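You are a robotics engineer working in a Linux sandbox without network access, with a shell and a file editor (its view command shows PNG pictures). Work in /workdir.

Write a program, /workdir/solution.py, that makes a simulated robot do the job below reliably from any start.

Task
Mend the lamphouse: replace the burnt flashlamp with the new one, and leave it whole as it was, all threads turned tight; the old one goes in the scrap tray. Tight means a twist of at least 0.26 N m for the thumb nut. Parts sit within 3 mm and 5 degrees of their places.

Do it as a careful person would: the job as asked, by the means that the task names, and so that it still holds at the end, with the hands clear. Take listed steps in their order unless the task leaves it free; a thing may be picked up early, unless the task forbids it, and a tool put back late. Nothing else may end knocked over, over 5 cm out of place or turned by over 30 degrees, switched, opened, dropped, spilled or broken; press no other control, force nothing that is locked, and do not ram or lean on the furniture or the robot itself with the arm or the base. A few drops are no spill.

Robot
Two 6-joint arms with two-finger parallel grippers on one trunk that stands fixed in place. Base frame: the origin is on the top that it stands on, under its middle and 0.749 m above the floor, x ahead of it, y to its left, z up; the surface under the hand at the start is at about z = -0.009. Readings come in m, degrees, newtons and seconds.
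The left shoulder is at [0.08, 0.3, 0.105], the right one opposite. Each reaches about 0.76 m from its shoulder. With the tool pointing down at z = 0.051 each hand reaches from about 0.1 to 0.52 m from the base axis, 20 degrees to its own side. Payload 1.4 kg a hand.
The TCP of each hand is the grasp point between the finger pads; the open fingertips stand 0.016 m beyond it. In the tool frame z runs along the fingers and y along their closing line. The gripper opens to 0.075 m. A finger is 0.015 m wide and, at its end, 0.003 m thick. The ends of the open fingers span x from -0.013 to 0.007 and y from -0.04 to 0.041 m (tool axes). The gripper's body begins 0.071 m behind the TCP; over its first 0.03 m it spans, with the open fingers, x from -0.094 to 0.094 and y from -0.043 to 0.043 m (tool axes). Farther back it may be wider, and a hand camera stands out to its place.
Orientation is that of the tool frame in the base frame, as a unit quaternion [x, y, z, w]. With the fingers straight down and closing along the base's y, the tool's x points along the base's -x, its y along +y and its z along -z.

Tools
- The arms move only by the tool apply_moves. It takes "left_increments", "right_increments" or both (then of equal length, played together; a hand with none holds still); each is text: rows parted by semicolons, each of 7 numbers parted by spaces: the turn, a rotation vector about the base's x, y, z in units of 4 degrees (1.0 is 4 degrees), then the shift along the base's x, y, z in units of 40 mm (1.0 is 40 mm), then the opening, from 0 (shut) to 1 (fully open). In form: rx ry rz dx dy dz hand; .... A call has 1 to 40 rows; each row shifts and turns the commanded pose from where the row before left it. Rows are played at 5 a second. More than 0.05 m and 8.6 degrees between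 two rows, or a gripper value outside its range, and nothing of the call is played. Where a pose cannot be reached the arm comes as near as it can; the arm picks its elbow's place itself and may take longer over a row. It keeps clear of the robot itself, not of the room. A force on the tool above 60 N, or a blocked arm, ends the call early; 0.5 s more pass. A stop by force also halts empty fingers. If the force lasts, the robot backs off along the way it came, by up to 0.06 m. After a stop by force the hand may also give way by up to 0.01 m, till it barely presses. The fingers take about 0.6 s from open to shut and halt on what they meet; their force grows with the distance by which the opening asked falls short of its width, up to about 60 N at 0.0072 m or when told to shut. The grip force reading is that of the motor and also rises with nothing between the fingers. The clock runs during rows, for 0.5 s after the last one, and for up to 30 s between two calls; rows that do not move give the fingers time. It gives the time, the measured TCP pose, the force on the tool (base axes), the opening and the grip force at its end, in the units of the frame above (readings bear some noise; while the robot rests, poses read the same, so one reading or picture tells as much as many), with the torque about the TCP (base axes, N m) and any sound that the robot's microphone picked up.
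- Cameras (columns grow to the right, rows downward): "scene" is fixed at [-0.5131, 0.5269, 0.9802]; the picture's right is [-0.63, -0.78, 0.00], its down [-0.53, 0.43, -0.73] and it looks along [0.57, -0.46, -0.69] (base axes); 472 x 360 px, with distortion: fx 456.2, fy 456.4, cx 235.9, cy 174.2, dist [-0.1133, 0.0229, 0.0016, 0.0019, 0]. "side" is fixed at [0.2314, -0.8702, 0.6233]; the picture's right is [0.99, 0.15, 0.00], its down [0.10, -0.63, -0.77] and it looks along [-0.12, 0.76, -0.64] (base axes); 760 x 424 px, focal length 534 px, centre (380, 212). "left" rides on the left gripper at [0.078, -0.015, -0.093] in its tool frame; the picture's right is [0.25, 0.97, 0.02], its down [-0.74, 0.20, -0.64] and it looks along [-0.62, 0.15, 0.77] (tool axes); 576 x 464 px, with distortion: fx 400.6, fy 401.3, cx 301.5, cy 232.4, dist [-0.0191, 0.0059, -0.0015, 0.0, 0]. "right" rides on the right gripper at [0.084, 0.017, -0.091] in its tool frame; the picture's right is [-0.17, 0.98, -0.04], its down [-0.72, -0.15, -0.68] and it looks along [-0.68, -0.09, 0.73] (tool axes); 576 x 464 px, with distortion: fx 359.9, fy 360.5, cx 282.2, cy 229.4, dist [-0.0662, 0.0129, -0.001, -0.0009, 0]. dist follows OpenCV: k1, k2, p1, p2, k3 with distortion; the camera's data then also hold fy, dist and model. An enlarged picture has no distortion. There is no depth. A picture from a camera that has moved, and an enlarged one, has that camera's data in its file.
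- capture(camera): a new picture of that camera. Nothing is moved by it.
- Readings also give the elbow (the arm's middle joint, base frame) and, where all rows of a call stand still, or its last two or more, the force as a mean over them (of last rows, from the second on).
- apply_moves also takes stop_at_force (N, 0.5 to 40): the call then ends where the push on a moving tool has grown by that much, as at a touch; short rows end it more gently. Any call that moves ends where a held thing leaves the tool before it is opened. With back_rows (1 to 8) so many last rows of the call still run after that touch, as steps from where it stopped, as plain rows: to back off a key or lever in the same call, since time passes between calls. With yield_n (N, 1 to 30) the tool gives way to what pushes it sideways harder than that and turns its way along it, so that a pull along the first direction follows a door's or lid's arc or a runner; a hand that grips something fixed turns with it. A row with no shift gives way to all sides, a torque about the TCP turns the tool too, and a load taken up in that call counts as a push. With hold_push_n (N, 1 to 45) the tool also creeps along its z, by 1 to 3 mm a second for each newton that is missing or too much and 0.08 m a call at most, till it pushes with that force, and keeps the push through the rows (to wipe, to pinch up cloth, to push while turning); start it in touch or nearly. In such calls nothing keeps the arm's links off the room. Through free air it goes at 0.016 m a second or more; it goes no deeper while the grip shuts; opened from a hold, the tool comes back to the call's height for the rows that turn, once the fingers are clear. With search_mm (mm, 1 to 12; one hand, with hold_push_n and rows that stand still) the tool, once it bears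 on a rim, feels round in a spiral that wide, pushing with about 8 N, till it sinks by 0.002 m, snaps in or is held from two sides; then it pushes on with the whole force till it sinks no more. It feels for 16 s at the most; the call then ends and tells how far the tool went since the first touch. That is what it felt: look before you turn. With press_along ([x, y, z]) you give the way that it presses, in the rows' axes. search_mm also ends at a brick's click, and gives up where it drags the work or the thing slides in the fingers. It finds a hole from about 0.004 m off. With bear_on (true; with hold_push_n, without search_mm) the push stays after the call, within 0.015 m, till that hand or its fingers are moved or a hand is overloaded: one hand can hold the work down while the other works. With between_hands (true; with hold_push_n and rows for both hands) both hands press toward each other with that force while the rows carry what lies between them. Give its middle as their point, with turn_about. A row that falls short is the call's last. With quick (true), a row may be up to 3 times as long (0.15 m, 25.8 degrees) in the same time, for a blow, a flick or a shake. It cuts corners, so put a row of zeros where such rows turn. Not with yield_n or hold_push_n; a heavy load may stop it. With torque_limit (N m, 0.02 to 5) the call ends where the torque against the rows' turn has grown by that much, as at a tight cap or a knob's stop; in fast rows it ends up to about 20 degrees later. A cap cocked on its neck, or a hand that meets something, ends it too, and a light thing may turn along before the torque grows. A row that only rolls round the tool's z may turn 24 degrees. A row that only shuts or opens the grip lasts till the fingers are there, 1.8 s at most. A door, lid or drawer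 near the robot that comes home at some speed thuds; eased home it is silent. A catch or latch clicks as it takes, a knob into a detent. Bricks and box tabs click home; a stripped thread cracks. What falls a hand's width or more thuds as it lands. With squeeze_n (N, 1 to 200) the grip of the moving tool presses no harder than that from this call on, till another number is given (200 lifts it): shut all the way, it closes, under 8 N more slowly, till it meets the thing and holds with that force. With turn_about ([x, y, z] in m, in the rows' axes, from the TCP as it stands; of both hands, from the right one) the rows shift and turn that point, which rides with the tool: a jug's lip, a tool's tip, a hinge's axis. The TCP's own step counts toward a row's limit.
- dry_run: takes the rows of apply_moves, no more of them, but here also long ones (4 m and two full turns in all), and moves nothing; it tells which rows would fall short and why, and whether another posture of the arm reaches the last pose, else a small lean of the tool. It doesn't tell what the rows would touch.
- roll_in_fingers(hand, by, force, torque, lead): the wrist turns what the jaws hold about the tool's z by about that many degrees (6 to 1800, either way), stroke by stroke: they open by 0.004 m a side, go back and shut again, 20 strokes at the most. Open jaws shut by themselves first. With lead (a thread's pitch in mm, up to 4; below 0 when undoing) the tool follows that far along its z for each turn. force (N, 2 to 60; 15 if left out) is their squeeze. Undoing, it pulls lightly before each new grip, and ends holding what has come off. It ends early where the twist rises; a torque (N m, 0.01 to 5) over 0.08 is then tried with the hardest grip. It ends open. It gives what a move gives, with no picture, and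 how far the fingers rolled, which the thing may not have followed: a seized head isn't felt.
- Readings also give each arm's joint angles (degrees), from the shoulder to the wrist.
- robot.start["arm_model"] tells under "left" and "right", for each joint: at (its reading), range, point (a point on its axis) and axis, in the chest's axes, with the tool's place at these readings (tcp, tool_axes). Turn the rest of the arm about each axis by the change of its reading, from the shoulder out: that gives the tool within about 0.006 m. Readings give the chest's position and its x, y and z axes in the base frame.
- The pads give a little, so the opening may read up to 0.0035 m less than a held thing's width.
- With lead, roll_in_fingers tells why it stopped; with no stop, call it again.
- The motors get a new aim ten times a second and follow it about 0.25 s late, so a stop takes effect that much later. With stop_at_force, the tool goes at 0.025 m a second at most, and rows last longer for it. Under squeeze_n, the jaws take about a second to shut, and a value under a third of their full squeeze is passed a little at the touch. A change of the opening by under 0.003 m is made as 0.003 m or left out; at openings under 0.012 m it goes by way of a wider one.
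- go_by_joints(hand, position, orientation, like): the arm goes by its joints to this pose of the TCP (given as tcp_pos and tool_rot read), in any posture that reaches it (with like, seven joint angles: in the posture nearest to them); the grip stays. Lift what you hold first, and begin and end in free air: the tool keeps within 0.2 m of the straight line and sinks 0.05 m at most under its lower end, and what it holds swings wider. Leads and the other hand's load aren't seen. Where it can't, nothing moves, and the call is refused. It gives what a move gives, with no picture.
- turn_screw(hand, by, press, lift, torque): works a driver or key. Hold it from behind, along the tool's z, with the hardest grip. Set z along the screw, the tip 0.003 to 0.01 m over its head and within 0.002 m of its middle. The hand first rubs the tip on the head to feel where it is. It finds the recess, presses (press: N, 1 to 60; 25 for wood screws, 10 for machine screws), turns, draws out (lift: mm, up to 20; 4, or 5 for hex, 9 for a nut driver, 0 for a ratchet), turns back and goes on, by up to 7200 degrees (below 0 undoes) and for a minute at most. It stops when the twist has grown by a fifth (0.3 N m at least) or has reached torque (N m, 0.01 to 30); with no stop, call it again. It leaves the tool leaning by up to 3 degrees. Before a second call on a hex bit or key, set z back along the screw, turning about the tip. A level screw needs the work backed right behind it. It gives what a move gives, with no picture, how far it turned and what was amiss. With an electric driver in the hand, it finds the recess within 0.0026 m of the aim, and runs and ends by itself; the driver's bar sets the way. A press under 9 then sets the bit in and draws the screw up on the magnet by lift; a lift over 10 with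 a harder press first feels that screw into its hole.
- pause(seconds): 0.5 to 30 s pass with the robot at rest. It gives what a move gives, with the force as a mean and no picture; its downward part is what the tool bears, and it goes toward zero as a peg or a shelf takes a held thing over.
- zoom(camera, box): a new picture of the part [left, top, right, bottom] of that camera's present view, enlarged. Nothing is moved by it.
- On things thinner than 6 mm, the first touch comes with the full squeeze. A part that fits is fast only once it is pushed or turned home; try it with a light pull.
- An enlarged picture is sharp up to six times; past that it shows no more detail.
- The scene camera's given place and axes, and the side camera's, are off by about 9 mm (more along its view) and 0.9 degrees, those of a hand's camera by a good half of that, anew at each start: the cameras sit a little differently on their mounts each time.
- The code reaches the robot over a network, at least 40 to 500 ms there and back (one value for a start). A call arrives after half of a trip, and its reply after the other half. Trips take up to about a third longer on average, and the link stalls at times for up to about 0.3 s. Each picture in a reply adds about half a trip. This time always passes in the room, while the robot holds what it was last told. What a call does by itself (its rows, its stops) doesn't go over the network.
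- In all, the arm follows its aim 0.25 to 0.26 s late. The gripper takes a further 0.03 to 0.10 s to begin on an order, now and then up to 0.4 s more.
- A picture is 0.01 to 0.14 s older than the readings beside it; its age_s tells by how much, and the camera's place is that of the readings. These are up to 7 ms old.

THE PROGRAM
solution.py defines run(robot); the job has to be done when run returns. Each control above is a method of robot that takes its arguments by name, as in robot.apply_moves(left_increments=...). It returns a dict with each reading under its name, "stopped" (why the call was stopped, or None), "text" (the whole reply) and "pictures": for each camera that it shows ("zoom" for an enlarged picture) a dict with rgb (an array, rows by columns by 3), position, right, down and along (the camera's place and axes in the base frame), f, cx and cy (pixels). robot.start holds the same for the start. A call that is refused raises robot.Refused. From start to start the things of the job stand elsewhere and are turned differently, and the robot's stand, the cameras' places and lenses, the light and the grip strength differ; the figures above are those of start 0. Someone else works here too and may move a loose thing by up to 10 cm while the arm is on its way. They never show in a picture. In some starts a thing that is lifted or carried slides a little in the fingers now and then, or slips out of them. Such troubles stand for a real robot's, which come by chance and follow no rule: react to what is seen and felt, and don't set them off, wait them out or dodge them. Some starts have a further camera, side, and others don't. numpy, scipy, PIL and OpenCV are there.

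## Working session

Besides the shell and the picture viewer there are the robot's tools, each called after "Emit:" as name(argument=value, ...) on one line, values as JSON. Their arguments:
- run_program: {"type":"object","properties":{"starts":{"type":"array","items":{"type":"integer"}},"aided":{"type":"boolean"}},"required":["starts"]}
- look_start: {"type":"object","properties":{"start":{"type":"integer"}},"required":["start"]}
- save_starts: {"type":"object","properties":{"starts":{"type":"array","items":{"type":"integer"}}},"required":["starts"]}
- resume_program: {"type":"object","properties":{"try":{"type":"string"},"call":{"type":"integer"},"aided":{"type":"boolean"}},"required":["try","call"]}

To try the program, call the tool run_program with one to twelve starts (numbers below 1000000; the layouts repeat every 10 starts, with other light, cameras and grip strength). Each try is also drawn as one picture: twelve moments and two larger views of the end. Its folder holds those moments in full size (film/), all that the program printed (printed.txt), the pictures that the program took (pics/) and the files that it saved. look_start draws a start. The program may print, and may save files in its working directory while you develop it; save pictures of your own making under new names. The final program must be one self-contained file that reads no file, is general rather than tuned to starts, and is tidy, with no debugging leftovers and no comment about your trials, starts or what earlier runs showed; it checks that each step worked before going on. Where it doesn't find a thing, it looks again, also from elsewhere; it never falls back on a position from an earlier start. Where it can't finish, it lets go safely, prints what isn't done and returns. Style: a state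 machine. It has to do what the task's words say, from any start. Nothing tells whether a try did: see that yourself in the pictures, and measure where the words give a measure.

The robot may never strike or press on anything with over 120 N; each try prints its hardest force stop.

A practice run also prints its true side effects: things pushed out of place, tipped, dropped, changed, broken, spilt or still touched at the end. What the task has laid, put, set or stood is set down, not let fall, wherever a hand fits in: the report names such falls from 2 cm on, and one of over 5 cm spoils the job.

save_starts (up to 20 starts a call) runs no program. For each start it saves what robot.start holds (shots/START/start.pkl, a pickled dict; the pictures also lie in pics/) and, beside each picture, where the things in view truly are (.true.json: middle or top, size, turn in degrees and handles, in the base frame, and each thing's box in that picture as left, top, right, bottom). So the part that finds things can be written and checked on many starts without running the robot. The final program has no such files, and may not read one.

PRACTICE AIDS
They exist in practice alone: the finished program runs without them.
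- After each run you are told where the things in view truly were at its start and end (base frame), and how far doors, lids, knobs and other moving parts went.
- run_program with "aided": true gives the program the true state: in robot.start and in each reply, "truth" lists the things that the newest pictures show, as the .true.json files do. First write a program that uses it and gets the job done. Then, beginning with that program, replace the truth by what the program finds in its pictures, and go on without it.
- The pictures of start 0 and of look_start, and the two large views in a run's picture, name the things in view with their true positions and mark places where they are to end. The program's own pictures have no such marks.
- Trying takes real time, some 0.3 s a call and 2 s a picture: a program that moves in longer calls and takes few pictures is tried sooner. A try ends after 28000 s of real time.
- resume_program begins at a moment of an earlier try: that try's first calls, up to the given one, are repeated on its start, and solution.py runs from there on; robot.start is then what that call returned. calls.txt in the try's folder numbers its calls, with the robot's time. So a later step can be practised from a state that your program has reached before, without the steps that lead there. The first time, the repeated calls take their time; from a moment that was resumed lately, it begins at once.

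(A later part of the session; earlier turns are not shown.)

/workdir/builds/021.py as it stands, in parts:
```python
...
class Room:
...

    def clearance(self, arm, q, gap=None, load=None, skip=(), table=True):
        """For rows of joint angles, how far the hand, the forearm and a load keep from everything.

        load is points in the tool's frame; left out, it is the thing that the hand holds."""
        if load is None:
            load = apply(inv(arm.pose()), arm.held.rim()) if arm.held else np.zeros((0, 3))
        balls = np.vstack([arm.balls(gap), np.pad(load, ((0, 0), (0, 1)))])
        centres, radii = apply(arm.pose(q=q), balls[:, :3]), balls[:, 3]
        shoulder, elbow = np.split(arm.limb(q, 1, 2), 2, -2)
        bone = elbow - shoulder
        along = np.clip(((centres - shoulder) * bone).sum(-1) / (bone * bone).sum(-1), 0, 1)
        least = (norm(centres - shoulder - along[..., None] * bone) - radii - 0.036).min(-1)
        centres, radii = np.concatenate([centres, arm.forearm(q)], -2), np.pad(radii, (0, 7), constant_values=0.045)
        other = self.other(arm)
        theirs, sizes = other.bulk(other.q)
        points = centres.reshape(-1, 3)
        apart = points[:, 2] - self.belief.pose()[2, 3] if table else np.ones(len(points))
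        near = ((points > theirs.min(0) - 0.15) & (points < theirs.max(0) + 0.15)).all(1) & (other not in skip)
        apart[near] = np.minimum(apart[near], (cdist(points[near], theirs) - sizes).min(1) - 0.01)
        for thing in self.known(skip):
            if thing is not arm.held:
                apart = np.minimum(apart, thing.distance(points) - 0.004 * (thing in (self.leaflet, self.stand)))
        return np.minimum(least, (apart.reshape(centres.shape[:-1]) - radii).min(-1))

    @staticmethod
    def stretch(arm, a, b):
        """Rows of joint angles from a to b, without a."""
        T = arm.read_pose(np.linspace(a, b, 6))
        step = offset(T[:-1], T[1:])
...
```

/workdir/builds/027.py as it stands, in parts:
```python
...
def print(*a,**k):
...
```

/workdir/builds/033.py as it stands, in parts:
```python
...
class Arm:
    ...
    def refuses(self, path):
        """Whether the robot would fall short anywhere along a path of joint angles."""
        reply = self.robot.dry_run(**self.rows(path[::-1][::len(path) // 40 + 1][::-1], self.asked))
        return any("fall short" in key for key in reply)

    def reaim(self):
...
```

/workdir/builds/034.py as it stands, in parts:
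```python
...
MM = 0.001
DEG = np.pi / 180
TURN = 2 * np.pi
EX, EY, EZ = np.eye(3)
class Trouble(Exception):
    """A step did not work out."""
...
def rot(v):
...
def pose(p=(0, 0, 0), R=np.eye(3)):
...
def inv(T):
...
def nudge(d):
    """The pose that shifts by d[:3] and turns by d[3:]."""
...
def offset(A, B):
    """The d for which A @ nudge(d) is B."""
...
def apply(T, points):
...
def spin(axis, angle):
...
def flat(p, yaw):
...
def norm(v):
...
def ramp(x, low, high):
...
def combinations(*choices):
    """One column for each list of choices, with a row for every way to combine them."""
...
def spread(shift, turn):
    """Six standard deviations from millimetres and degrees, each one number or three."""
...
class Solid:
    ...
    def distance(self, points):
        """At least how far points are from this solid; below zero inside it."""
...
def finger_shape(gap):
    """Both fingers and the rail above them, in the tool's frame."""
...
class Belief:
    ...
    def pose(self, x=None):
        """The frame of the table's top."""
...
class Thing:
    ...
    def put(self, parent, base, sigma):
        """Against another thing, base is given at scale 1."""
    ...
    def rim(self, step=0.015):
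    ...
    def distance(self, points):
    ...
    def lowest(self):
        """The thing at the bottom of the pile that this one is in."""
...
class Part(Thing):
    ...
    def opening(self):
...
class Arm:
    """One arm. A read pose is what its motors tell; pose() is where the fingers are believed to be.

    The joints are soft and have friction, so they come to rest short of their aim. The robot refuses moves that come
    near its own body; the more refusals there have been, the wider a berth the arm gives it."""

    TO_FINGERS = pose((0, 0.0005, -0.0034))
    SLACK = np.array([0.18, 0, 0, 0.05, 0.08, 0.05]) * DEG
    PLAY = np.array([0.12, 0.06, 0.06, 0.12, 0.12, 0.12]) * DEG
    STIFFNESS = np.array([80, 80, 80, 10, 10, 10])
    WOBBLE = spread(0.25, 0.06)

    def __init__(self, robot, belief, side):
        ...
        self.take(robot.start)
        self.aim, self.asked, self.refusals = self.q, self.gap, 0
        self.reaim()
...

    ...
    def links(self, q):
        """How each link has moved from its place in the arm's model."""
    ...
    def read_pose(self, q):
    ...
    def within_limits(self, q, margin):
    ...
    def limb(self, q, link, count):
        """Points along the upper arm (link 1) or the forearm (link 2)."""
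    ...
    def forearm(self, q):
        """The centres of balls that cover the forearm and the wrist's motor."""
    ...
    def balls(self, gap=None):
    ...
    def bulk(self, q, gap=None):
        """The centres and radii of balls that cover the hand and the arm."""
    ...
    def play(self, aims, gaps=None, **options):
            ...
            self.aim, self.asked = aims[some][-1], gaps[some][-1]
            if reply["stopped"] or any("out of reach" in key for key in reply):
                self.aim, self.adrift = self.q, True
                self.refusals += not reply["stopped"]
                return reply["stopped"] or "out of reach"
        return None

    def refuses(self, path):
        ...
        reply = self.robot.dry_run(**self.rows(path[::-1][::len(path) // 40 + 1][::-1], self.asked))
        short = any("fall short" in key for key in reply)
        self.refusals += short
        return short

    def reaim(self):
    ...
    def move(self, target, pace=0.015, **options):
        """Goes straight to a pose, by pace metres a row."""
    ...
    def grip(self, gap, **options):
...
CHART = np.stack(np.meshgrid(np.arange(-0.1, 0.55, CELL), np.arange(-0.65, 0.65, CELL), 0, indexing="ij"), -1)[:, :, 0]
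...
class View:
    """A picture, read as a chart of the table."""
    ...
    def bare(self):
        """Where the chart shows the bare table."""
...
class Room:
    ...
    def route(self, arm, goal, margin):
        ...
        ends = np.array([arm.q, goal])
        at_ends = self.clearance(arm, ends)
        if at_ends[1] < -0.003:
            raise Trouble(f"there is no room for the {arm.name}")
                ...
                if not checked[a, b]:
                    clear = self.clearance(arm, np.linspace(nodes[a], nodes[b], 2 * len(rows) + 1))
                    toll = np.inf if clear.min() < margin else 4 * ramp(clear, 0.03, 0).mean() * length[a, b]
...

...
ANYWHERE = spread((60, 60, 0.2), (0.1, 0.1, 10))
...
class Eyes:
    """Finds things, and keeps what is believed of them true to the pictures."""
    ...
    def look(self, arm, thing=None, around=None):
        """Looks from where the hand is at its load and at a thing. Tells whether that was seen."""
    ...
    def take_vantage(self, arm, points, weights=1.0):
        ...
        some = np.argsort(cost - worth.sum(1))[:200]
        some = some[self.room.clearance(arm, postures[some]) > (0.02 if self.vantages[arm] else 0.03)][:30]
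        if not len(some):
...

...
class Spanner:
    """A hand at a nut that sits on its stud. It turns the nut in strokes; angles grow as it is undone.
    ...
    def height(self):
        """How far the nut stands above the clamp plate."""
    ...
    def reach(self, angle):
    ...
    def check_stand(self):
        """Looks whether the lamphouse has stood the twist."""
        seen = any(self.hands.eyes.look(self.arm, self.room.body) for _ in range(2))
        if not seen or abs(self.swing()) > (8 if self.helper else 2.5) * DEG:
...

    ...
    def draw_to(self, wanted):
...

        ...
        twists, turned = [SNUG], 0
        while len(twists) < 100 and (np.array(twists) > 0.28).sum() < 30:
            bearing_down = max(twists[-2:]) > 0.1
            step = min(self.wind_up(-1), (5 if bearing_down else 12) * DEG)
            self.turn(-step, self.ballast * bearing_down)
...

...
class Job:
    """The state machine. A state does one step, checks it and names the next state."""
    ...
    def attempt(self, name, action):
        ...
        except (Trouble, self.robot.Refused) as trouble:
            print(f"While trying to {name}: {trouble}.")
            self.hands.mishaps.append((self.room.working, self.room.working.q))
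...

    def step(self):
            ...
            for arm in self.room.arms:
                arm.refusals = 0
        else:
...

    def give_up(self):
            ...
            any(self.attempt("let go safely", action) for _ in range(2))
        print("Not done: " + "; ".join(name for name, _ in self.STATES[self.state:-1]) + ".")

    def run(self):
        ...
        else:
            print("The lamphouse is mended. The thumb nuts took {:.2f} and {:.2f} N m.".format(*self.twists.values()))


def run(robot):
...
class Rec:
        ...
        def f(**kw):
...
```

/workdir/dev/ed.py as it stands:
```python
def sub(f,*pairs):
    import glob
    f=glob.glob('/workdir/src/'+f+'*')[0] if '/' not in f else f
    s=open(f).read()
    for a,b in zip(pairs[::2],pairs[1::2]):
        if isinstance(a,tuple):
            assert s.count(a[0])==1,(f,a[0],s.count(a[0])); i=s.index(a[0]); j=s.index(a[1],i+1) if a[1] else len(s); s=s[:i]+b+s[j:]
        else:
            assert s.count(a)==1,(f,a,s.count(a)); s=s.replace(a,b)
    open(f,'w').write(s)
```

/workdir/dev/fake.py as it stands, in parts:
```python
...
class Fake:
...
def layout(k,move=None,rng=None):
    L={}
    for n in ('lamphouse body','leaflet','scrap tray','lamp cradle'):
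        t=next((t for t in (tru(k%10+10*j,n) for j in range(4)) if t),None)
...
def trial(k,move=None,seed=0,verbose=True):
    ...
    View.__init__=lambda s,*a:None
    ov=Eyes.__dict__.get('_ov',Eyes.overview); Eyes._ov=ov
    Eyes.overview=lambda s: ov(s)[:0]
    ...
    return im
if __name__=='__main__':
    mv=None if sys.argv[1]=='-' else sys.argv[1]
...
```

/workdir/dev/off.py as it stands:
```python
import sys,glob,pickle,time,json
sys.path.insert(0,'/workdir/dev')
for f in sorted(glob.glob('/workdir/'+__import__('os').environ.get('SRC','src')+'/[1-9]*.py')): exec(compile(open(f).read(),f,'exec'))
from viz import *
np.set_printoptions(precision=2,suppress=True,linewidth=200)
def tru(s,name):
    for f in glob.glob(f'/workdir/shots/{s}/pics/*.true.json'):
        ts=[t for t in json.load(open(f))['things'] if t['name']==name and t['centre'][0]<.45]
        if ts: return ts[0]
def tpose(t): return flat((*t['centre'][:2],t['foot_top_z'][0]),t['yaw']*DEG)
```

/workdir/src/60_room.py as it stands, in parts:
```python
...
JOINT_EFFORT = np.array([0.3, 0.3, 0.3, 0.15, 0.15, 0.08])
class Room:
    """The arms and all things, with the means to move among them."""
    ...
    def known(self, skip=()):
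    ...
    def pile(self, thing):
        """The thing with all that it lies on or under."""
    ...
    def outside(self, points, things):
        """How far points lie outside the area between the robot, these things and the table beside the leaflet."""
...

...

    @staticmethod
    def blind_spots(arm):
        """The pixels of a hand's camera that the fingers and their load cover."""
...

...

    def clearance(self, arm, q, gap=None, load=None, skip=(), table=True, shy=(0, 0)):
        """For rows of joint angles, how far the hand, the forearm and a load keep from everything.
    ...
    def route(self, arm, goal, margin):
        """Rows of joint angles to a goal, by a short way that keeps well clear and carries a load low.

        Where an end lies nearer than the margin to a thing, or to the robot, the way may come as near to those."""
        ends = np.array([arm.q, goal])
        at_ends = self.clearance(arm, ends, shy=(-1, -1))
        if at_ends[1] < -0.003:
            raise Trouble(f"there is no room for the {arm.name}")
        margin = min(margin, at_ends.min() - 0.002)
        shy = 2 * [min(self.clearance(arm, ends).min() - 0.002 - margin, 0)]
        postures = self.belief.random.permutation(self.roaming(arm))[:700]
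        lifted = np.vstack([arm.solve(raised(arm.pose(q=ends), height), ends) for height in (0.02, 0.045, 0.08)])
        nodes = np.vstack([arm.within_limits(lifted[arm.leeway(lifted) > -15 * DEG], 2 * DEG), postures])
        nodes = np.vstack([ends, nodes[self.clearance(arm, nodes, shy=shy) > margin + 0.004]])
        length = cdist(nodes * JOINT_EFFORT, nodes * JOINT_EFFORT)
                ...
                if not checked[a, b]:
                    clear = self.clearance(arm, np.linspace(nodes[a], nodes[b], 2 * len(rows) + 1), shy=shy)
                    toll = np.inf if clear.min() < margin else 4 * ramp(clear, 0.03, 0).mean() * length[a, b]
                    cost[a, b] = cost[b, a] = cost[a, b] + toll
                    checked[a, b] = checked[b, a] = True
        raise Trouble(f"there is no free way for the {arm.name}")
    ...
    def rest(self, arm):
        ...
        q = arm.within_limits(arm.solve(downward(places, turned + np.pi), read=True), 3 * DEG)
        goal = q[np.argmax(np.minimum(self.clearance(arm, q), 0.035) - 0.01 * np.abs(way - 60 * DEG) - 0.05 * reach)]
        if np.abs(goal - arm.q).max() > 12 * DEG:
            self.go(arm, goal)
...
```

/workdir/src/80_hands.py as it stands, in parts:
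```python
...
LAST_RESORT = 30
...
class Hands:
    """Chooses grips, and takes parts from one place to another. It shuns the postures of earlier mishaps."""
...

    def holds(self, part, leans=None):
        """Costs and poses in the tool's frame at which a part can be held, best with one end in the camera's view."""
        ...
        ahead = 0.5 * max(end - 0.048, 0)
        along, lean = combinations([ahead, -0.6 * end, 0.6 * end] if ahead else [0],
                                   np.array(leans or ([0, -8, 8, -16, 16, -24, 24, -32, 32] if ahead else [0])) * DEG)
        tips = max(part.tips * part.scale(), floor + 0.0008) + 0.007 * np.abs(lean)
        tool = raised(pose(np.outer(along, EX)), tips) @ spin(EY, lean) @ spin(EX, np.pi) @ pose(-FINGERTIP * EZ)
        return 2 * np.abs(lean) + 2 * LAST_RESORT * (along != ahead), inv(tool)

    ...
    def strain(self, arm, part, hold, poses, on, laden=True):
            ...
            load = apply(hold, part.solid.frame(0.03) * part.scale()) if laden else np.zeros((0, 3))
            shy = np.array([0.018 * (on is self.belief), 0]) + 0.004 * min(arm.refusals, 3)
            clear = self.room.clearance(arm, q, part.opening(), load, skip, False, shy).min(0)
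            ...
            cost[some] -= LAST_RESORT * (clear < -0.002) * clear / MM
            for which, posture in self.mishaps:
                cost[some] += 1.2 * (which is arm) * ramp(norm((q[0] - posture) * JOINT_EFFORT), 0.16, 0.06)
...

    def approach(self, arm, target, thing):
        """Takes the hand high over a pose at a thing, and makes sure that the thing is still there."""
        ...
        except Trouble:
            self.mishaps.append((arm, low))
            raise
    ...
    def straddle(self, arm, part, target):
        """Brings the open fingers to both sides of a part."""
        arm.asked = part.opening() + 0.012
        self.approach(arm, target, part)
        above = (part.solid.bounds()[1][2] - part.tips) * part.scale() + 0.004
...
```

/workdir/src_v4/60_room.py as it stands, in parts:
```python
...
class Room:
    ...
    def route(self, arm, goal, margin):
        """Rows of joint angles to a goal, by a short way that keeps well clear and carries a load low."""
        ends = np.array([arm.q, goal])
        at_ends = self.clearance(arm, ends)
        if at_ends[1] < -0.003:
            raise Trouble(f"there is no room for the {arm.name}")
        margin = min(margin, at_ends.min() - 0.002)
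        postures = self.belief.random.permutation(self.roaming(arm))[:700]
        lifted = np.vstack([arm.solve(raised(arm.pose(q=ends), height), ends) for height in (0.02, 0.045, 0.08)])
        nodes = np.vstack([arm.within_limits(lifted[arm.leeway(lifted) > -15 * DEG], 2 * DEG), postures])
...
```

```bash
cd /workdir; grep -n -B9 "TROUBLE" runs/034_start122/dbg.txt | cut -c1-190; python3 dev/sw.py '034_start*' | cut -c1-220
```

```text
968-[918 1294s]   ~fit left 0.85 z=2.5 d=0.6mm/0.4 | house=0.96/29 hood=0.61/4 plate=0.63/44 nut=0.90/26
969-[919 1296s]   settle L ->  [ 0.2  1.1 -0.4 -0.2 -0.1  0.3]
970-[920 1298s]   clasp L first_thumb_nut ->  gap 25.3 of 28.7
971-[921 1299s]  turn -0.2094 ->  None angle 488 h 0.69 tw -0.04 (0.00 0.12) gap 25.3 off [ 0.3 -0.  -0.6  0.1 -0. ] F [-1  1  0]
972-[922 1299s]   ~fit left 0.88 z=1.6 d=0.1mm/0.0 | house=0.63/29 hood=0.75/6 plate=0.90/45 nut=0.91/18
973-[922 1299s]  check_stand ->  swing 0.0 ['TRUE [152.   0.] -82.0 tilt 0']
974-[923 1300s]  turn -0.2094 ->  None angle 476 h 0.63 tw -0.07 (-0.04 0.09) gap 25.3 off [ 0.3  0.2 -0.5  0.1  0. ] F [0 0 0]
975-[924 1300s]   ~fit left 0.84 z=1.3 d=0.3mm/0.1 | house=0.44/30 hood=0.89/6 plate=0.93/45 nut=0.90/18
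976-[925 1300s]   ~fit left 0.84 z=1.1 d=0.0mm/0.0 | house=0.39/30 hood=0.90/6 plate=0.93/45 nut=0.92/18
977:[925 1300s]   TROUBLE the lamphouse doesn't stay put as the first thumb nut is turned
--
1002-[949 1337s]    ~fit left 0.88 z=1.5 d=0.3mm/0.2 | house=0.66/25 hood=0.92/3 plate=0.89/42 nut=0.91/24
1003-[951 1339s]   ~fit left 0.87 z=2.3 d=0.6mm/0.2 | house=0.46/27 hood=0.71/5 plate=0.90/48 nut=0.93/25
1004-[952 1340s]   settle L ->  [ 0.8 -0.2 -0.  -0.1  0.1  0.2]
1005-[954 1342s]   ~fit left 0.83 z=1.7 d=0.4mm/0.1 | house=0.39/29 hood=0.92/6 plate=0.88/46 nut=0.93/26
1006-[958 1347s]   settle L ->  [-0.7  0.4  0.3 -0.1 -0.3 -0. ]
1007-[959 1348s]  clasp L first_thumb_nut ->  gap 25.3 of 28.6
1008-[960 1349s]  turn -0.08727 0 ->  None angle 115 h 0.57 tw -0.01 (0.06 0.07) gap 25.2 off [-1.6 -0.2  0.4 -0.  -0.2] F [0 1 0]
1009-[961 1349s]   ~fit left 0.83 z=1.1 d=0.2mm/0.1 | house=0.23/30 hood=0.83/6 plate=0.92/46 nut=0.93/18
1010-[962 1349s]   ~fit left 0.84 z=0.9 d=0.0mm/0.0 | house=0.27/30 hood=0.86/6 plate=0.93/46 nut=0.93/18
1011:[962 1349s]   TROUBLE the lamphouse doesn't stay put as the first thumb nut is turned
06 | a4[-0.16 -0.13]-0 | a4[-0.15 -0.17]0 | a25[.15 .24]-0 | a37[.36 .43]-0 | a3[.39 .43]-0 | a3[.39 .52]-0 a2[.36 .50]-0 | |
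07 | a4[-0.15 -0.11]0 | a4[-0.12 -0.20]0 | T! | T! | T! | T! | T!
08 | T! | B4[-0.14 -0.16]-0 | B4[-0.12 -0.19]0 | B41[.17 .21]-0 | B64[.35 .43]-0 | B4[.44 .45]-0 | B2[.48 .54]-0 B2[.51 .54]-0 | |
09 | a4[-0.13 -0.16]0 | a4[-0.14 -0.14]0 | a43[.17 .23]-0 | a46[-0.01 .69]-0 | a4[.42 .69]-0 | a3[-0.11 .61]-0 a5[.55 .54]-0 a3[-0.09 .65]-0 | |
10 | a4[-0.15 -0.14]0 | a4[-0.13 -0.11]0 | a52[.14 .22]-0 | a41[.40 .51]-2 | a6[.53 .40]-0 T! | B5[.37 .71]-0 | B3[.45 .57]-0 B2[.47 .68]-0 | |
11 | a4[-0.16 -0.15]0 | a4[-0.14 -0.16]0 | a47[.18 .19]-0 | a54[.36 .47]0 | a8[.37 .51]-0 | a2[.34 .56]-0 a2[.32 .50]-0 | |
12 | a4[-0.19 -0.12]0 | a4[-0.14 -0.17]-0 | a50[.17 .20]-0 | a44[.35 .42]-0 | a2[.46 .64]-2 | a2[.35 .47]-0 a2[.50 .69]-2 | |
13 | a4[-0.09 -0.14]0 | a4[-0.15 -0.15]0 | T! | a30[.16 .20]-0 | a39[.40 .49]-0 | a5[.39 .63]-0 | a5[.51 .59]-0 a5[.28 .57]-0 | |
14 | a4[-0.15 -0.19]0 | a4[-0.15 -0.16]0 | a43[.18 .20]0 | a38[.07 .85]-0 | a4[.44 .63]-0 | a1[.64]-0 a1[.59]0 | |
15 | a4[-0.14 -0.16]0 | a4[-0.14 -0.12]-0 | a40[.16 .21]-0 | a20[-0.04 -0.05]-0 T! | B25[.40 .46]-0 | B2[.52 .64]-0 | B2[.39 .59]-0 B2[.50 .70]-0 | |
21 | a4[-0.14 -0.13]0 | a4[-0.19 -0.19]-0 | T! | a49[.14 .19]-0 | a42[.41 .50]-1 | a3[.37 .46]-0 | a2[.33 .47]-0 a2[.41 .48]-0 | |
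22 | a4[-0.11 -0.14]-0 | a4[-0.15 -0.17]-0 | a42[.23 .27]-0 | a23[-0.04 -0.07]-0 T! | T! | B30[.40 .47]-0 | B10[.43 .42]-0 | B3[.30 .62]-0 B4[.47 .52]-0 | |
```

```bash
cd /workdir; cat dev/tt.py; awk '/===== 14/,/===== 17/' runs/034_start109/dbg.txt | grep "turn\|=====\|clasp" | tail -24 | cut -c1-150
```

```text
# python3 dev/tt.py run name from to : truth of a thing whenever it changes
import sys,pickle,re,numpy as np
run='/workdir/runs/'+sys.argv[1]; L=pickle.load(open(run+'/log.pkl','rb')); n0=int(re.match(r'\[(\d+)',open(run+'/dbg.txt').read()).group(1)); n0=0 if n0<=5 else n0; seen=[]; st={}
for n,(nm,kw,r) in enumerate(L,n0):
    st.update(r)
    if int(sys.argv[3])<=n<=int(sys.argv[4]):
        ts=[(tuple(int(round(x*1000)) for x in t['centre']),t['yaw'],t['tilt']) for t in r.get('truth',[]) if sys.argv[2] in t['name'] and 'centre' in t]
        new=[t for t in ts if t not in seen[-3:]]
        if new: print(n,*new,'gaps %.1f %.1f'%(st['left_finger_gap']*1000,st['right_finger_gap']*1000)); seen+=new
[836 1053s]  turn -0.08727 ->  None angle 369 h 0.00 tw -0.01 (0.01 0.21) gap 25.8 off [-1.4 -0.3  0.   0.1 -0.4] F [-1  0  0]
[838 1054s]  turn -0.2094 ->  None angle 357 h 0.00 tw 0.69 (0.78 0.83) gap 25.8 off [-3.2  0.3 -0.  -0.6 -1.3] F [-1 -4  0]
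[843 1060s] ===== 15 tighten the second thumb nut failures 0 scale 1.068
[856 1078s]  clasp L second_thumb_nut ->  gap 27.5 of 29.3
[857 1079s]  turn -0.08727 0 ->  None angle 595 h 0.00 tw 0.05 (0.10 0.15) gap 27.2 off [-0.   0.2  0.7  0.2 -0.1] F [0 0 0]
[859 1081s]  turn -0.08727 0 ->  None angle 590 h 0.00 tw -0.03 (-0.04 0.14) gap 26.5 off [-0.8 -0.3  0.8  0.4 -0.2] F [-1  1  0]
[861 1082s]  turn -0.2094 ->  None angle 578 h 0.00 tw 0.42 (0.49 0.50) gap 25.5 off [-1.3 -0.   0.9  0.2 -0. ] F [-1  3  1]
[863 1084s]  turn -0.08727 ->  None angle 573 h 0.00 tw 0.69 (0.68 0.85) gap 25.8 off [-2.3 -0.1  0.8 -0.4 -0.1] F [0 1 0]
[868 1089s] ===== 16 try both thumb nuts again failures 0 scale 1.068
[878 1100s]  clasp L first_thumb_nut ->  gap 27.2 of 29.3
[879 1101s]  turn -0.08727 0 ->  None angle 600 h 0.29 tw 0.04 (0.02 0.22) gap 26.9 off [-0.4  0.2  1.1  0.3  0.1] F [0 0 0]
[881 1103s]  turn -0.08727 0 ->  None angle 595 h 0.29 tw -0.11 (-0.11 0.03) gap 25.8 off [-0.9  0.2  1.2  0.5 -0.1] F [0 2 2]
[883 1104s]  turn -0.2094 ->  None angle 583 h 0.26 tw 0.61 (0.66 0.71) gap 25.8 off [-1.8  0.4  1.5 -0.2  0.2] F [-1  0  2]
[899 1122s]  clasp L second_thumb_nut ->  gap 27.5 of 29.3
[900 1123s]  turn -0.08727 0 ->  None angle 595 h 0.00 tw 0.13 (0.10 0.31) gap 27.5 off [ 0.   0.2  1.8  0.3 -0.1] F [ 0  1 -1]
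[902 1124s]  turn -0.08727 0 ->  None angle 590 h -0.00 tw -0.04 (-0.03 0.11) gap 26.9 off [-0.3 -0.4  2.   0.4 -0.1] F [1 0 0]
[904 1126s]  turn -0.08727 ->  None angle 585 h -0.00 tw -0.10 (-0.05 0.00) gap 25.8 off [-1.2 -0.4  2.1  0.3 -0.5] F [-2  0 -2]
[906 1127s]  turn -0.2094 ->  None angle 573 h 0.00 tw 0.55 (0.59 0.67) gap 25.8 off [-1.9  0.   2.2 -0.  -0.2] F [ 0  0 -1]
[908 1129s]  turn -0.08727 ->  None angle 568 h -0.00 tw 0.54 (0.55 0.68) gap 26.5 off [-3.4 -0.1  2.  -0.3 -0.3] F [-1 -1  0]
[926 1148s]  clasp L first_thumb_nut ->  gap 27.2 of 29.3
[927 1149s]  turn -0.08727 0 ->  None angle 600 h 0.23 tw -0.07 (-0.01 0.01) gap 26.9 off [-0.7 -0.1  0.4  0.2  0.2] F [0 0 1]
[929 1151s]  turn -0.08727 0 ->  None angle 595 h 0.23 tw -0.09 (-0.04 0.01) gap 25.8 off [-1.4  0.5  0.4  0.1 -0.1] F [0 0 0]
[931 1152s]  turn -0.2094 ->  None angle 583 h 0.20 tw 0.65 (0.71 0.74) gap 25.8 off [-2.   0.3  0.1 -0.4 -0.1] F [-2 -2 -1]
[936 1157s] ===== 17 look the work over failures 0 scale 1.068
```

```bash
cd /workdir; cat > /tmp/e.py <<'E'
exec(open('/workdir/dev/ed.py').read())
sub('85','any(self.hands.eyes.look(self.arm, self.room.body) for _ in range(2))','any(self.hands.eyes.look(self.arm, thing) for thing in (self.room.plate, self.room.body))',
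'len(twists) < 100','len(twists) < 150','(5 if bearing_down else 12)','(5 if bearing_down else 8)')
E
python3 /tmp/e.py; cat > dev/fuzz.py <<'E'
# planner fuzz: random layout jitter, arm errors, disturbances, simulated refusals; job.run() with retries
from fake import *
import io,contextlib
def seg(c,a,b):
    t=np.clip(((c-a)*(b-a)).sum(-1)/(((b-a)**2).sum(-1)+1e-12),0,1); return norm(c-a-t[...,None]*(b-a))
ORIG={}
def orig(cls,n): return ORIG.setdefault((cls,n),cls.__dict__[n])
def fuzz(seed):
    k=seed%10; rng=np.random.default_rng(seed); rb=Fake(k+10*int(rng.integers(4))); job=Job(rb); R=job.room; B=R.belief; B.random=np.random.default_rng(seed)
    if k==4:
        L={n:flat((x,y,0),a*DEG) for n,x,y,a in(('lamphouse body',.217,.112,-97),('leaflet',.392,.085,-100),('scrap tray',.189,-.206,-94),('lamp cradle',.275,.338,-102))}; sc=.955
    else: L,sc=layout(k)
    B.x[R.body.size]=sc-1; B.x[B.table_slot]=rng.uniform(-.01,.01)
    for a in R.arms: B.x[a.zero_slot]=rng.normal(0,np.array([1,.7,.7,1.4,1.4,1.4])*DEG); B.x[a.base_slot]=rng.normal(0,spread((1,1,3),.15))
    for n in L: L[n]=pose((*rng.normal(0,.003,2),0))@L[n]@spin(EZ,rng.normal(0,.7*DEG))
    harsh=rng.uniform(-.002,.007); notes=[]; low=[1]
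    def bad(a,q):
        b=a.balls().copy(); b[-1,3]=.017; c=apply(a.read_pose(q),b[:,:3]); sh,el=np.split(apply(a.links(q)[:,1],a.points[1:3]),2,1)
        d=np.min([seg(c,sh,el)-.032,norm(c-sh)-.044]+[norm(np.maximum(np.abs(c-o.base)-(.038,.102,.026),0))-.011 for o in R.arms],0)
        return (d-b[:,3]).min(1)<harsh
    def play(self,aims,gaps=None,**o):
        aims=self.within_limits(np.array(aims),.6*DEG); gaps=np.broadcast_to(self.asked if gaps is None else gaps,len(aims))
        T=self.read_pose(aims); d=offset(T[:-1],T[1:]); f=3 if o.get('quick') else 1
        assert norm(d[:,:3]).max(initial=0)<.05*f and norm(d[:,3:]).max(initial=0)<8.6*DEG*f,(norm(d[:,:3]).max(),norm(d[:,3:]).max()/DEG)
        no=bad(self,aims)&~bad(self,self.q[None]); self.aim=self.q=np.vstack([self.q,aims[~no]])[-1]
        self.asked=gaps[-1]; self.gap=self.asked if self.asked else self.wide; self.solid=finger_shape(self.gap)
        if no.any(): self.adrift=True; self.refusals+=1; return 'out of reach'
    def refuses(s,p): r=bool(bad(s,p).any() and not bad(s,s.q[None])[0]); s.refusals+=r; return r
    Arm.reaim=lambda s:setattr(s,"adrift",False); Arm.play=play; Arm.refuses=refuses; Arm.wide=0
    def clasp(s,arm,part): arm.wide=part.width*sc; arm.grip(0)
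    Hands.clasp=clasp
    def td(arm,target): arm.move(target); return 0
    Hands.touch_down=staticmethod(td)
    Spanner.twist=lambda s,readings=1: (s.height()<1e-5)*.6
    Eyes.look=lambda s,*a,**k: True
    def glance(s,arm):
        if not s.bare.any(): s.bare=R.outside(CHART,R.things)<0
    Eyes.glance=glance; Eyes.measure_fingers=lambda s,a:None
    View.__init__=lambda s,*a:None
    ov=orig(Eyes,'overview'); Eyes.overview=lambda s: ov(s)[:0]
    names={R.body:'lamphouse body',R.leaflet:'leaflet',R.tray:'scrap tray',R.cradle:'lamp cradle'}
    Eyes.spot=lambda s,v,t,wrong=():t.put(B,L[names[t]],ANYWHERE) or True
    victim=[None,None,R.cradle,R.tray,R.plate,R.hood,*R.nuts][rng.integers(8)]; ap=orig(Hands,'approach'); done=[]
    def approach(s,arm,target,th):
        if th and th.lowest() is victim and not done:
            th=victim; done.append(1); b0=th.base
            for _ in range(100):
                th.base=pose(rot(EZ*rng.uniform(0,TURN))[0]*rng.uniform(.05,.1))@b0@spin(EZ,rng.uniform(-.3,.3))
                if all(o.distance(th.rim()).min()>.015 for o in R.known(R.pile(th))) and th.base[0,3]>.1: break
            else: th.base=b0
            notes.append('%s->%s'%(th.name,np.round(th.base[:2,3]/MM))); raise Trouble('moved')
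        return ap(s,arm,target,th)
    Hands.approach=approach
    slipat=rng.choice([1,2,14,15,16,99,99,99]); cs=orig(Spanner,'check_stand')
    def check(s):
        if job.state>=slipat and not s.helper and (not s.ballast or rng.random()<.03):
            R.body.base=R.body.base@nudge(np.array([rng.normal(0,.002),rng.normal(0,.008),0,0,0,rng.uniform(3,12)*DEG*(1 if job.state<3 else -1)]))
        cs(s)
    Spanner.check_stand=check
    rt=orig(Room,'route')
    def route(s,arm,goal,margin):
        p=rt(s,arm,goal,margin); low[0]=min(low[0],s.clearance(arm,p,shy=(-1,-1)).min()); return p
    Room.route=route
    t0=time.time(); out=io.StringIO()
    with contextlib.redirect_stdout(out):
        try: job.run()
        except Exception: print('CRASH',traceback.format_exc()[-600:])
    lines=[l.replace('While trying to ','') for l in out.getvalue().splitlines() if 'stay put' not in l and ': moved' not in l and 'is mended' not in l]
    print(seed,'FAIL' if job.state<len(job.STATES) else 'ok','%.0fs low %.0f harsh %.0f slip %d'%(time.time()-t0,low[0]/MM,harsh/MM,slipat),*notes,'|',' '.join(l[:700 if 'CRASH' in out.getvalue() else 110] for l in lines if 'Not done' not in l),flush=True)
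    return job
if __name__=='__main__':
    for s in range(*map(int,sys.argv[1:])): fuzz(s)
E
cd dev; (OMP_NUM_THREADS=1 timeout 560 python3 fuzz.py 0 200 2 > /tmp/z1 2>&1 &  OMP_NUM_THREADS=1 timeout 560 python3 fuzz.py 1 200 2 > /tmp/z2 2>&1; wait); cat /tmp/z1 /tmp/z2 | wc -l; cat /tmp/z1 /tmp/z2 | grep -v '| $' | cut -c1-600
```

```text
44
17 FAIL 14s low 10 harsh 2 slip 99 first thumb nut->[152. 303.] | screw on the first thumb nut: no hand can bring the first thumb nut there. screw on the first thumb nut: no hand can bring the first thumb nut there. screw on the first thumb nut: no hand can bring the first thumb nut there. screw on the first thumb nut: no hand can bring the first thumb nut there.
33 ok 30s low 9 harsh 5 slip 1 scrap tray->[ 218. -194.] | fit the new flashlamp: there is no free way for the left hand.
```

```bash
cd /workdir; cat > /tmp/e.py <<'E'
exec(open('/workdir/dev/ed.py').read())
sub('80','np.array(leans or ([0, -8, 8, -16, 16, -24, 24, -32, 32] if ahead else [0])) * DEG)','np.array(leans) * DEG)',
'def holds(self, part, leans=None):','def holds(self, part, leans=(0, -8, 8, -16, 16, -24, 24, -32, 32)):',
'''        along, lean = combinations([ahead, -0.6 * end, 0.6 * end] if ahead else [0],
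                                   np.array(leans) * DEG)
''','''        along, lean = combinations([ahead, -0.6 * end, 0.6 * end] if ahead else [0], np.array(leans) * DEG)
''','2 * LAST_RESORT * (along != ahead), inv(tool)','2 * LAST_RESORT * (along != ahead if ahead else lean != 0), inv(tool)')
E
python3 /tmp/e.py; cd dev; python3 fuzz.py 17 18; (OMP_NUM_THREADS=1 nohup python3 fuzz.py 44 300 2 > /tmp/z1 2>&1 &  OMP_NUM_THREADS=1 nohup python3 fuzz.py 45 300 2 > /tmp/z2 2>&1; wait)
```

```text
17 ok 20s low 10 harsh 2 slip 99 first thumb nut->[152. 303.] | screw on the first thumb nut: the left hand would meet the robot itself.
Still running in the background as job /tmp/bash_jobs.1000/4287a77da601 (pid 15700).
```

```bash
sleep 570; cat /tmp/z1 /tmp/z2 | wc -l; cat /tmp/z1 /tmp/z2 | grep -v '| $' | cut -c1-420
```

```text
137
60 ok 22s low 11 harsh 7 slip 16 lamp cradle->[142. 189.] | fit the new flashlamp: the left hand would meet the robot itself.
146 FAIL 20s low 1 harsh 1 slip 15 first thumb nut->[170. 246.] | screw on the first thumb nut: the left hand would meet the robot itself. screw on the first thumb nut: the left hand would meet the robot itself. screw on the first thumb nut: the left hand would meet the robot itself. screw on the first thumb nut: the left hand would meet the robot itself.
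152 ok 38s low -0 harsh -1 slip 16 | fit the new flashlamp: the left hand was stopped: out of reach.
170 FAIL 22s low 12 harsh 3 slip 1 first thumb nut->[ 156. -344.] | screw on the first thumb nut: the right hand would meet the robot itself. screw on the first thumb nut: no hand can bring the first thumb nut there. screw on the first thumb nut: no hand can bring the first thumb nut there. screw on the first thumb nut: no hand can bring the first thumb nut there.
55 FAIL 14s low 10 harsh 3 slip 99 first thumb nut->[130. 258.] | screw on the first thumb nut: the left hand was stopped: out of reach. screw on the first thumb nut: no hand can bring the first thumb nut there. screw on the first thumb nut: no hand can bring the first thumb nut there. screw on the first thumb nut: no hand can bring the first thumb nut there.
69 ok 15s low 6 harsh 3 slip 99 clamp plate->[401. 463.] | screw on the first thumb nut: the left hand would meet the robot itself.
125 FAIL 20s low 9 harsh 7 slip 15 first thumb nut->[376. 350.] | screw on the first thumb nut: there is no room for the left hand. screw on the first thumb nut: there is no room for the left hand. screw on the first thumb nut: there is no room for the left hand. screw on the first thumb nut: there is no room for the left hand.
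137 ok 24s low 7 harsh -1 slip 99 first thumb nut->[160. 279.] | screw on the first thumb nut: the left hand would meet the robot itself.
141 ok 27s low 11 harsh 3 slip 15 reflector hood->[152.  70.] | tighten the second thumb nut: the left hand was stopped: out of reach. tighten the second thumb nut: the left hand was stopped: out of reach.
167 ok 29s low 8 harsh -0 slip 99 | fit the reflector hood: there is no free way for the right hand.
173 ok 29s low 6 harsh 3 slip 15 | tighten the first thumb nut: the left hand was stopped: out of reach.
```

```bash
cd /workdir/dev; kill -- -$(cat /tmp/bash_jobs.1000/4287a77da601/pid); cat > fz2.py <<'E'
from fuzz import *
np.set_printoptions(precision=0,suppress=True,linewidth=200)
go=Room.go
def g(s,arm,goal):
    try: go(s,arm,goal)
    except Trouble as e:
        ends=np.array([arm.q,goal]); st=[f.name for f in traceback.extract_stack()][-7:-1]
        c=apply(arm.pose(q=goal),arm.balls()[:,:3]); w=min(((t.distance(c)-arm.balls()[:,3]).min()/MM,t.name) for t in s.known([arm.held]))
        print(e,'/'.join(st),ends/DEG,'clear',s.clearance(arm,ends)/MM,s.clearance(arm,ends,shy=(-1,-1))/MM,'gap %.0f %.0f'%(arm.gap/MM,arm.asked/MM),'%.0f %s'%w,file=sys.stderr); raise
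Room.go=g
for s in sys.argv[1:]: fuzz(int(s))
E
(python3 fz2.py 146 170 69 > /tmp/a 2>&1 & python3 fz2.py 125 167 33 > /tmp/b 2>&1; wait); cat /tmp/a /tmp/b | tr -d '\n' | sed -E 's/(the (left|right) hand would|there is no)/\n\1/g' | grep / | cut -c1-260
```

```text
the left hand would meet the robot itself fit/bring/pick/straddle/approach/approach [[ 49.  -3. 106.  78.  92. -55.] [  7. -30. 144.  67.  92.  70.]] clear [41. -7.] [41. 11.] gap 75 56 11 clamp plate
the left hand would meet the robot itself fit/bring/pick/straddle/approach/approach [[ 49.  -3. 106.  78.  92. -55.] [ 10. -27. 143.  65.  92.  53.]] clear [41. -0.] [41.  1.] gap 75 56 1 clamp plate
the left hand would meet the robot itself fit/bring/pick/straddle/approach/approach [[ 49.  -3. 106.  78.  92. -55.] [ 10. -27. 143.  65.  92.  53.]] clear [41. -0.] [41.  1.] gap 75 56 1 clamp plate
the left hand would meet the robot itself fit/bring/pick/straddle/approach/approach [[ 49.  -3. 106.  78.  92. -55.] [ 10. -27. 143.  65.  92.  53.]] clear [41. -0.] [41.  1.] gap 75 56 1 clamp plate146 FAIL 26s low 1 harsh 1 slip 15 first thumb nut->[170. 246
the right hand would meet the robot itself fit/bring/pick/straddle/approach/approach [[ 52. -11. 117.  75.  89. -63.] [-38. -29. 142.  68.  89.  33.]] clear [21. -1.] [21. 17.] gap 75 55 15 stand170 FAIL 25s low 12 harsh 3 slip 1 first thumb nut->[ 156. -344.]
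the left hand would meet the robot itself fit/bring/pick/straddle/approach/approach [[ 28. -12. 121.  72.  89. 104.] [-21. -28. 145.  63.  89.  42.]] clear [16.  1.] [16. 26.] gap 62 56 22 stand69 ok 23s low 6 harsh 3 slip 99 clamp plate->[401. 463.] | screw o
there is no room for the left hand fit/bring/pick/straddle/approach/approach [[ 62.   0. 103.  79.  91. -28.] [-10.  22.  95.  64.  91.  10.]] clear [49. -9.] [49. -9.] gap 71 53 -5 leaflet
there is no room for the left hand fit/bring/pick/straddle/approach/approach [[ 62.   0. 103.  79.  91. -28.] [-10.  22.  95.  64.  91.  10.]] clear [ 49. -10.] [ 49. -10.] gap 75 53 -6 leaflet
there is no room for the left hand fit/bring/pick/straddle/approach/approach [[ 62.   0. 103.  79.  91. -28.] [-10.  22.  95.  64.  91.  10.]] clear [ 49. -10.] [ 49. -10.] gap 75 53 -6 leaflet
there is no room for the left hand fit/bring/pick/straddle/approach/approach [[ 62.   0. 103.  79.  91. -28.] [-10.  22.  95.  64.  91.  10.]] clear [ 49. -10.] [ 49. -10.] gap 75 53 -6 leaflet125 FAIL 24s low 9 harsh 7 slip 15 first thumb nut->[376. 350.] | s
there is no free way for the right hand <lambda>/fit/bring/place/approach/approach [[  5.  16. 111.  54.  91. -16.] [ 78.  30.  71.  80.  91.   1.]] clear [ 8. 15.] [ 8. 15.] gap 35 0 50 new flashlamp167 ok 32s low 8 harsh -0 slip 99 | fit the reflector hood: 
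there is no free way for the left hand fit/bring/pick/straddle/approach/approach [[ 68.  55.  45.  76.  91. 115.] [-44.   8. 120.  73.  79.  25.]] clear [10. 28.] [10. 28.] gap 26 38 28 new flashlamp33 ok 37s low 9 harsh 5 slip 1 scrap tray->[ 218. -194.] | fi
```

```bash
cd /workdir; cat > /tmp/e.py <<'E'
exec(open('/workdir/dev/ed.py').read())
sub('60',('    def clearance(','    @staticmethod\n    def stretch'),'''    def clearance(self, arm, q, gap=None, load=None, skip=(), table=True):
        """For rows of joint angles, how far the arm and its load keep from things, and how far from the robot's body.

        load is points in the tool's frame; left out, it is the thing that the hand holds. The other arm
        is one of the things; if it is skipped, it counts as folded away."""
        if load is None:
            load = apply(inv(arm.pose()), arm.held.rim()) if arm.held else np.zeros((0, 3))
        balls = np.vstack([arm.balls(gap), np.pad(load, ((0, 0), (0, 1)))])
        centres, radii = apply(arm.pose(q=q), balls[:, :3]), balls[:, 3]
        shoulder, elbow = np.split(arm.limb(q, 1, 2), 2, -2)
        bone = elbow - shoulder
        along = np.clip(((centres - shoulder) * bone).sum(-1) / (bone * bone).sum(-1), 0, 1)
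        girth = 0.036 + 0.008 * ramp(along, 0.15, 0)
        to_bone = (norm(centres - shoulder - along[..., None] * bone) - radii - girth).min(-1)
        centres, radii = np.concatenate([centres, arm.forearm(q)], -2), np.pad(radii, (0, 7), constant_values=0.045)
        other = self.other(arm)
        theirs, sizes = other.bulk(other.folded if other in skip else other.q)
        points = centres.reshape(-1, 3)
        apart = points[:, 2] - self.belief.pose()[2, 3] if table else np.ones(len(points))
        near = ((points > theirs.min(0) - 0.15) & (points < theirs.max(0) + 0.15)).all(1)
        apart[near] = np.minimum(apart[near], (cdist(points[near], theirs) - sizes).min(1) - 0.01)
        for thing in self.known([*skip, arm.held, self.stand]):
            apart = np.minimum(apart, thing.distance(points) - 0.004 * (thing is self.leaflet))
        apart, to_stand = np.reshape([apart, self.stand.distance(points) - 0.004], (2, *centres.shape[:-1])) - radii
        apart = np.where(radii > 0, apart, np.minimum(apart, to_stand))
        return np.array([apart.min(-1), np.minimum(to_stand.min(-1), to_bone)])

''',
'''        at_ends = self.clearance(arm, ends, shy=(-1, -1))
        if at_ends[1] <''','''        at_ends = self.clearance(arm, ends)
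        if at_ends[0, 1] <''',
'''        margin = min(margin, at_ends.min() - 0.002)
        shy = 2 * [min(self.clearance(arm, ends).min() - 0.002 - margin, 0)]
''','''        margin = np.minimum(margin, at_ends.min(1, keepdims=True) - 0.002)
''','nodes[self.clearance(arm, nodes, shy=shy) > margin + 0.004]','nodes[(self.clearance(arm, nodes) > margin + 0.004).all(0)]',
'2 * len(rows) + 1), shy=shy)','2 * len(rows) + 1))',
'np.inf if clear.min() < margin else 4 * ramp(clear, 0.03, 0).mean()','np.inf if (clear < margin).any() else 4 * ramp(clear.min(0), 0.03, 0).mean()',
'''        goal = q[np.argmax(np.minimum(self.clearance(arm, q), 0.035) - 0.01 * np.abs(way - 60 * DEG) - 0.05 * reach)]
''','''        clear = self.clearance(arm, q).min(0, initial=0.035)
        goal = q[np.argmax(clear - 0.01 * np.abs(way - 60 * DEG) - 0.05 * reach)]
''')
sub('70','self.room.clearance(arm, postures[some]) >','self.room.clearance(arm, postures[some]).min(0) >')
sub('80',('            shy = np.array([0.018','            for which, posture'),'''            to_things, to_robot = self.room.clearance(arm, q, part.opening(), load, skip, table=False).min(1)
            clear = np.minimum(to_things, to_robot - 0.016 * (on is self.belief) - 0.005 * len(arm.barred[:2]))
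            cost[some] = np.where((to_things > -0.005) & (to_robot > -0.01), ramp(leeway, 8 * DEG, 0), np.inf)
            cost[some] += 4 * ramp(clear, 0.025, -0.002) ** 2 + 6 * ramp(reach[some], 0.28, 0.6) ** 2
            cost[some] -= LAST_RESORT * (clear < -0.002) * clear / MM
            for posture in arm.barred:
                cost[some] += 5 * LAST_RESORT * (norm((q - posture) * JOINT_EFFORT).min(0) < 0.025)
''','self.mishaps.append((arm, low))','arm.barred.append(low)',
'        arm.asked = part.opening() + 0.012\n','        arm.grip(part.opening() + 0.012)\n')
sub('50','self.aim, self.asked, self.refusals = self.q, self.gap, 0','self.aim, self.asked, self.barred = self.q, self.gap, []',
'self.refusals += not reply["stopped"]','self.barred += [] if reply["stopped"] else [self.q]',
'''        short = any("fall short" in key for key in reply)
        self.refusals += short
        return short
''','''        return any("fall short" in key for key in reply)
''',"The robot refuses moves that come\n    near its own body; the more refusals there have been, the wider a berth the arm gives it.","The postures that have\n    proved out of reach in the present step of the job are barred.")
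sub('90','arm.refusals = 0','arm.barred.clear()')
import re
s=open('/workdir/dev/fuzz.py').read()
s=s.replace("self.refusals+=1;","self.barred.append(self.q);").replace(" s.refusals+=r;","").replace("s.clearance(arm,p,shy=(-1,-1)).min()","s.clearance(arm,p)[0].min()")
open('/workdir/dev/fuzz.py','w').write(s)
s=open('/workdir/dev/fz2.py').read().replace("s.clearance(arm,ends,shy=(-1,-1))/MM,",""); open('/workdir/dev/fz2.py','w').write(s)
E
python3 /tmp/e.py; cd dev; (python3 fz2.py 146 170 69 55 17 > /tmp/a 2>&1 & python3 fz2.py 125 141 152 173 > /tmp/b 2>&1; wait); cat /tmp/a /tmp/b | grep "^[0-9]" | cut -c1-360
```

```text
146 ok 31s low 9 harsh 1 slip 15 first thumb nut->[150. 308.] | 
170 ok 45s low 12 harsh 3 slip 1 first thumb nut->[ 438. -489.] | 
69 ok 23s low 8 harsh 3 slip 99 clamp plate->[344. 434.] | 
55 ok 28s low 10 harsh 3 slip 99 first thumb nut->[ 127. -161.] | 
17 ok 29s low 8 harsh 2 slip 99 first thumb nut->[152. 303.] | 
125 ok 45s low 9 harsh 7 slip 15 first thumb nut->[408. 342.] | screw on the first thumb nut: there is no room for the left hand.
141 ok 29s low 11 harsh 3 slip 15 reflector hood->[152.  70.] | 
152 ok 44s low -0 harsh -1 slip 16 | fit the new flashlamp: the left hand was stopped: out of reach.
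173 ok 35s low 6 harsh 3 slip 15 | tighten the first thumb nut: the left hand was stopped: out of reach.
```

```bash
cd /workdir; cat > /tmp/e.py <<'E'
exec(open('/workdir/dev/ed.py').read())
sub('60','''by a short way that keeps well clear and carries a load low.

        Where an end lies nearer than the margin to a thing, or to the robot, the way may come as near to those."""
''','''by a short way that keeps well clear and carries a load low."""
        def crowding(q):
            """Infinite within the margin, which shrinks toward an end that has less room."""
            near_ends = at_ends[:, None] - 0.002 + 0.03 * ramp(cdist(q * JOINT_EFFORT, ends * JOINT_EFFORT), 0.05, 0.35)
            clear = self.clearance(arm, q)
            return np.where(clear < near_ends.min(-1, initial=margin), np.inf, ramp(clear, 0.03, 0)).max(0)

''','''        margin = np.minimum(margin, at_ends.min(1, keepdims=True) - 0.002)
''','','nodes[(self.clearance(arm, nodes) > margin + 0.004).all(0)]','nodes[np.isfinite(crowding(nodes, 0.004))]',
'def crowding(q):','def crowding(q, spare=0.0):','np.where(clear < near_ends','np.where(clear - spare < near_ends',
('                    clear = self.clearance(arm, np.linspace(nodes[a]','                    checked[a, b] = checked'),
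'''                    toll = 4 * crowding(np.linspace(nodes[a], nodes[b], 2 * len(rows) + 1)).mean()
                    cost[a, b] = cost[b, a] = cost[a, b] + toll * (length[a, b] + 1e-9)
''')
s=open('/workdir/dev/fuzz.py').read()
s=s.replace("[None,None,R.cradle,R.tray,R.plate,R.hood,*R.nuts]","[R.hood,R.plate,R.cradle,R.tray,R.plate,R.hood,*R.nuts]")
open('/workdir/dev/fuzz.py','w').write(s)
E
python3 /tmp/e.py; grep -n "def route" -A42 src/60_room.py; awk 'length>120{print FILENAME": "FNR}' src/*.py; cd dev;  (OMP_NUM_THREADS=1 timeout 570 python3 fuzz.py 300 900 2 > /tmp/z1 2>&1 &  OMP_NUM_THREADS=1 timeout 570 python3 fuzz.py 301 900 2 > /tmp/z2 2>&1; wait); cat /tmp/z1 /tmp/z2 | wc -l; cat /tmp/z1 /tmp/z2 | grep -v '| $' | cut -c1-420
```

```text
133:    def route(self, arm, goal, margin):
134-        """Rows of joint angles to a goal, by a short way that keeps well clear and carries a load low."""
135-        def crowding(q, spare=0.0):
136-            """Infinite within the margin, which shrinks toward an end that has less room."""
137-            near_ends = at_ends[:, None] - 0.002 + 0.03 * ramp(cdist(q * JOINT_EFFORT, ends * JOINT_EFFORT), 0.05, 0.35)
138-            clear = self.clearance(arm, q)
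139-            return np.where(clear - spare < near_ends.min(-1, initial=margin), np.inf, ramp(clear, 0.03, 0)).max(0)
140-
141-        ends = np.array([arm.q, goal])
142-        at_ends = self.clearance(arm, ends)
143-        if at_ends[0, 1] < -0.003:
144-            raise Trouble(f"there is no room for the {arm.name}")
145-        postures = self.belief.random.permutation(self.roaming(arm))[:700]
146-        lifted = np.vstack([arm.solve(raised(arm.pose(q=ends), height), ends) for height in (0.02, 0.045, 0.08)])
147-        nodes = np.vstack([arm.within_limits(lifted[arm.leeway(lifted) > -15 * DEG], 2 * DEG), postures])
148-        nodes = np.vstack([ends, nodes[np.isfinite(crowding(nodes, 0.004))]])
149-        length = cdist(nodes * JOINT_EFFORT, nodes * JOINT_EFFORT)
150-        height = arm.read_pose(nodes)[:, 2, 3]
151-        cost = length * (1 + (3 * (height + height[:, None]) if arm.held else 0)) + 0.03
152-        checked = np.eye(len(nodes), dtype=bool)
153-        for attempt in range(400):
154-            if attempt == 40:
155-                cost[(length > 0.22) & ~checked] = np.inf
156-            before = dijkstra(cost, indices=1, return_predecessors=True)[1]
157-            way = [0]
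158-            while way[-1] > 1 or len(way) == 1:
159-                way.append(before[way[-1]])
160-            if way[-1] < 0:
161-                break
162-            legs = {(a, b): self.stretch(arm, nodes[a], nodes[b]) for a, b in zip(way, way[1:])}
163-            if all(checked[leg] for leg in legs):
164-                return np.vstack(list(legs.values()))
165-            for (a, b), rows in legs.items():
166-                if not checked[a, b]:
167-                    toll = 4 * crowding(np.linspace(nodes[a], nodes[b], 2 * len(rows) + 1)).mean()
168-                    cost[a, b] = cost[b, a] = cost[a, b] + toll * (length[a, b] + 1e-9)
169-                    checked[a, b] = checked[b, a] = True
170-        raise Trouble(f"there is no free way for the {arm.name}")
171-
172-    def go(self, arm, goal):
173-        """Takes an arm through free air to these joint angles."""
174-        if arm.adrift:
175-            arm.reaim()
39
304 ok 29s low 4 harsh 1 slip 15 clamp plate->[474. 358.] | fit the clamp plate: there is no room for the left hand.
306 ok 24s low 7 harsh 2 slip 16 reflector hood->[130. 165.] | fit the reflector hood: there is no room for the right hand.
301 ok 18s low 11 harsh 6 slip 99 scrap tray->[ 204. -134.] | screw on the first thumb nut: the left hand was stopped: out of reach.
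307 ok 34s low 7 harsh 4 slip 2 reflector hood->[215.  30.] | draw the second thumb nut snug: the left hand was stopped: out of reach.
311 ok 28s low 11 harsh 5 slip 15 clamp plate->[128.  90.] | tighten the second thumb nut: there is no room for the right hand.
321 ok 33s low 11 harsh 1 slip 1 reflector hood->[102.  68.] | loosen the second thumb nut: there is no room for the right hand.
```

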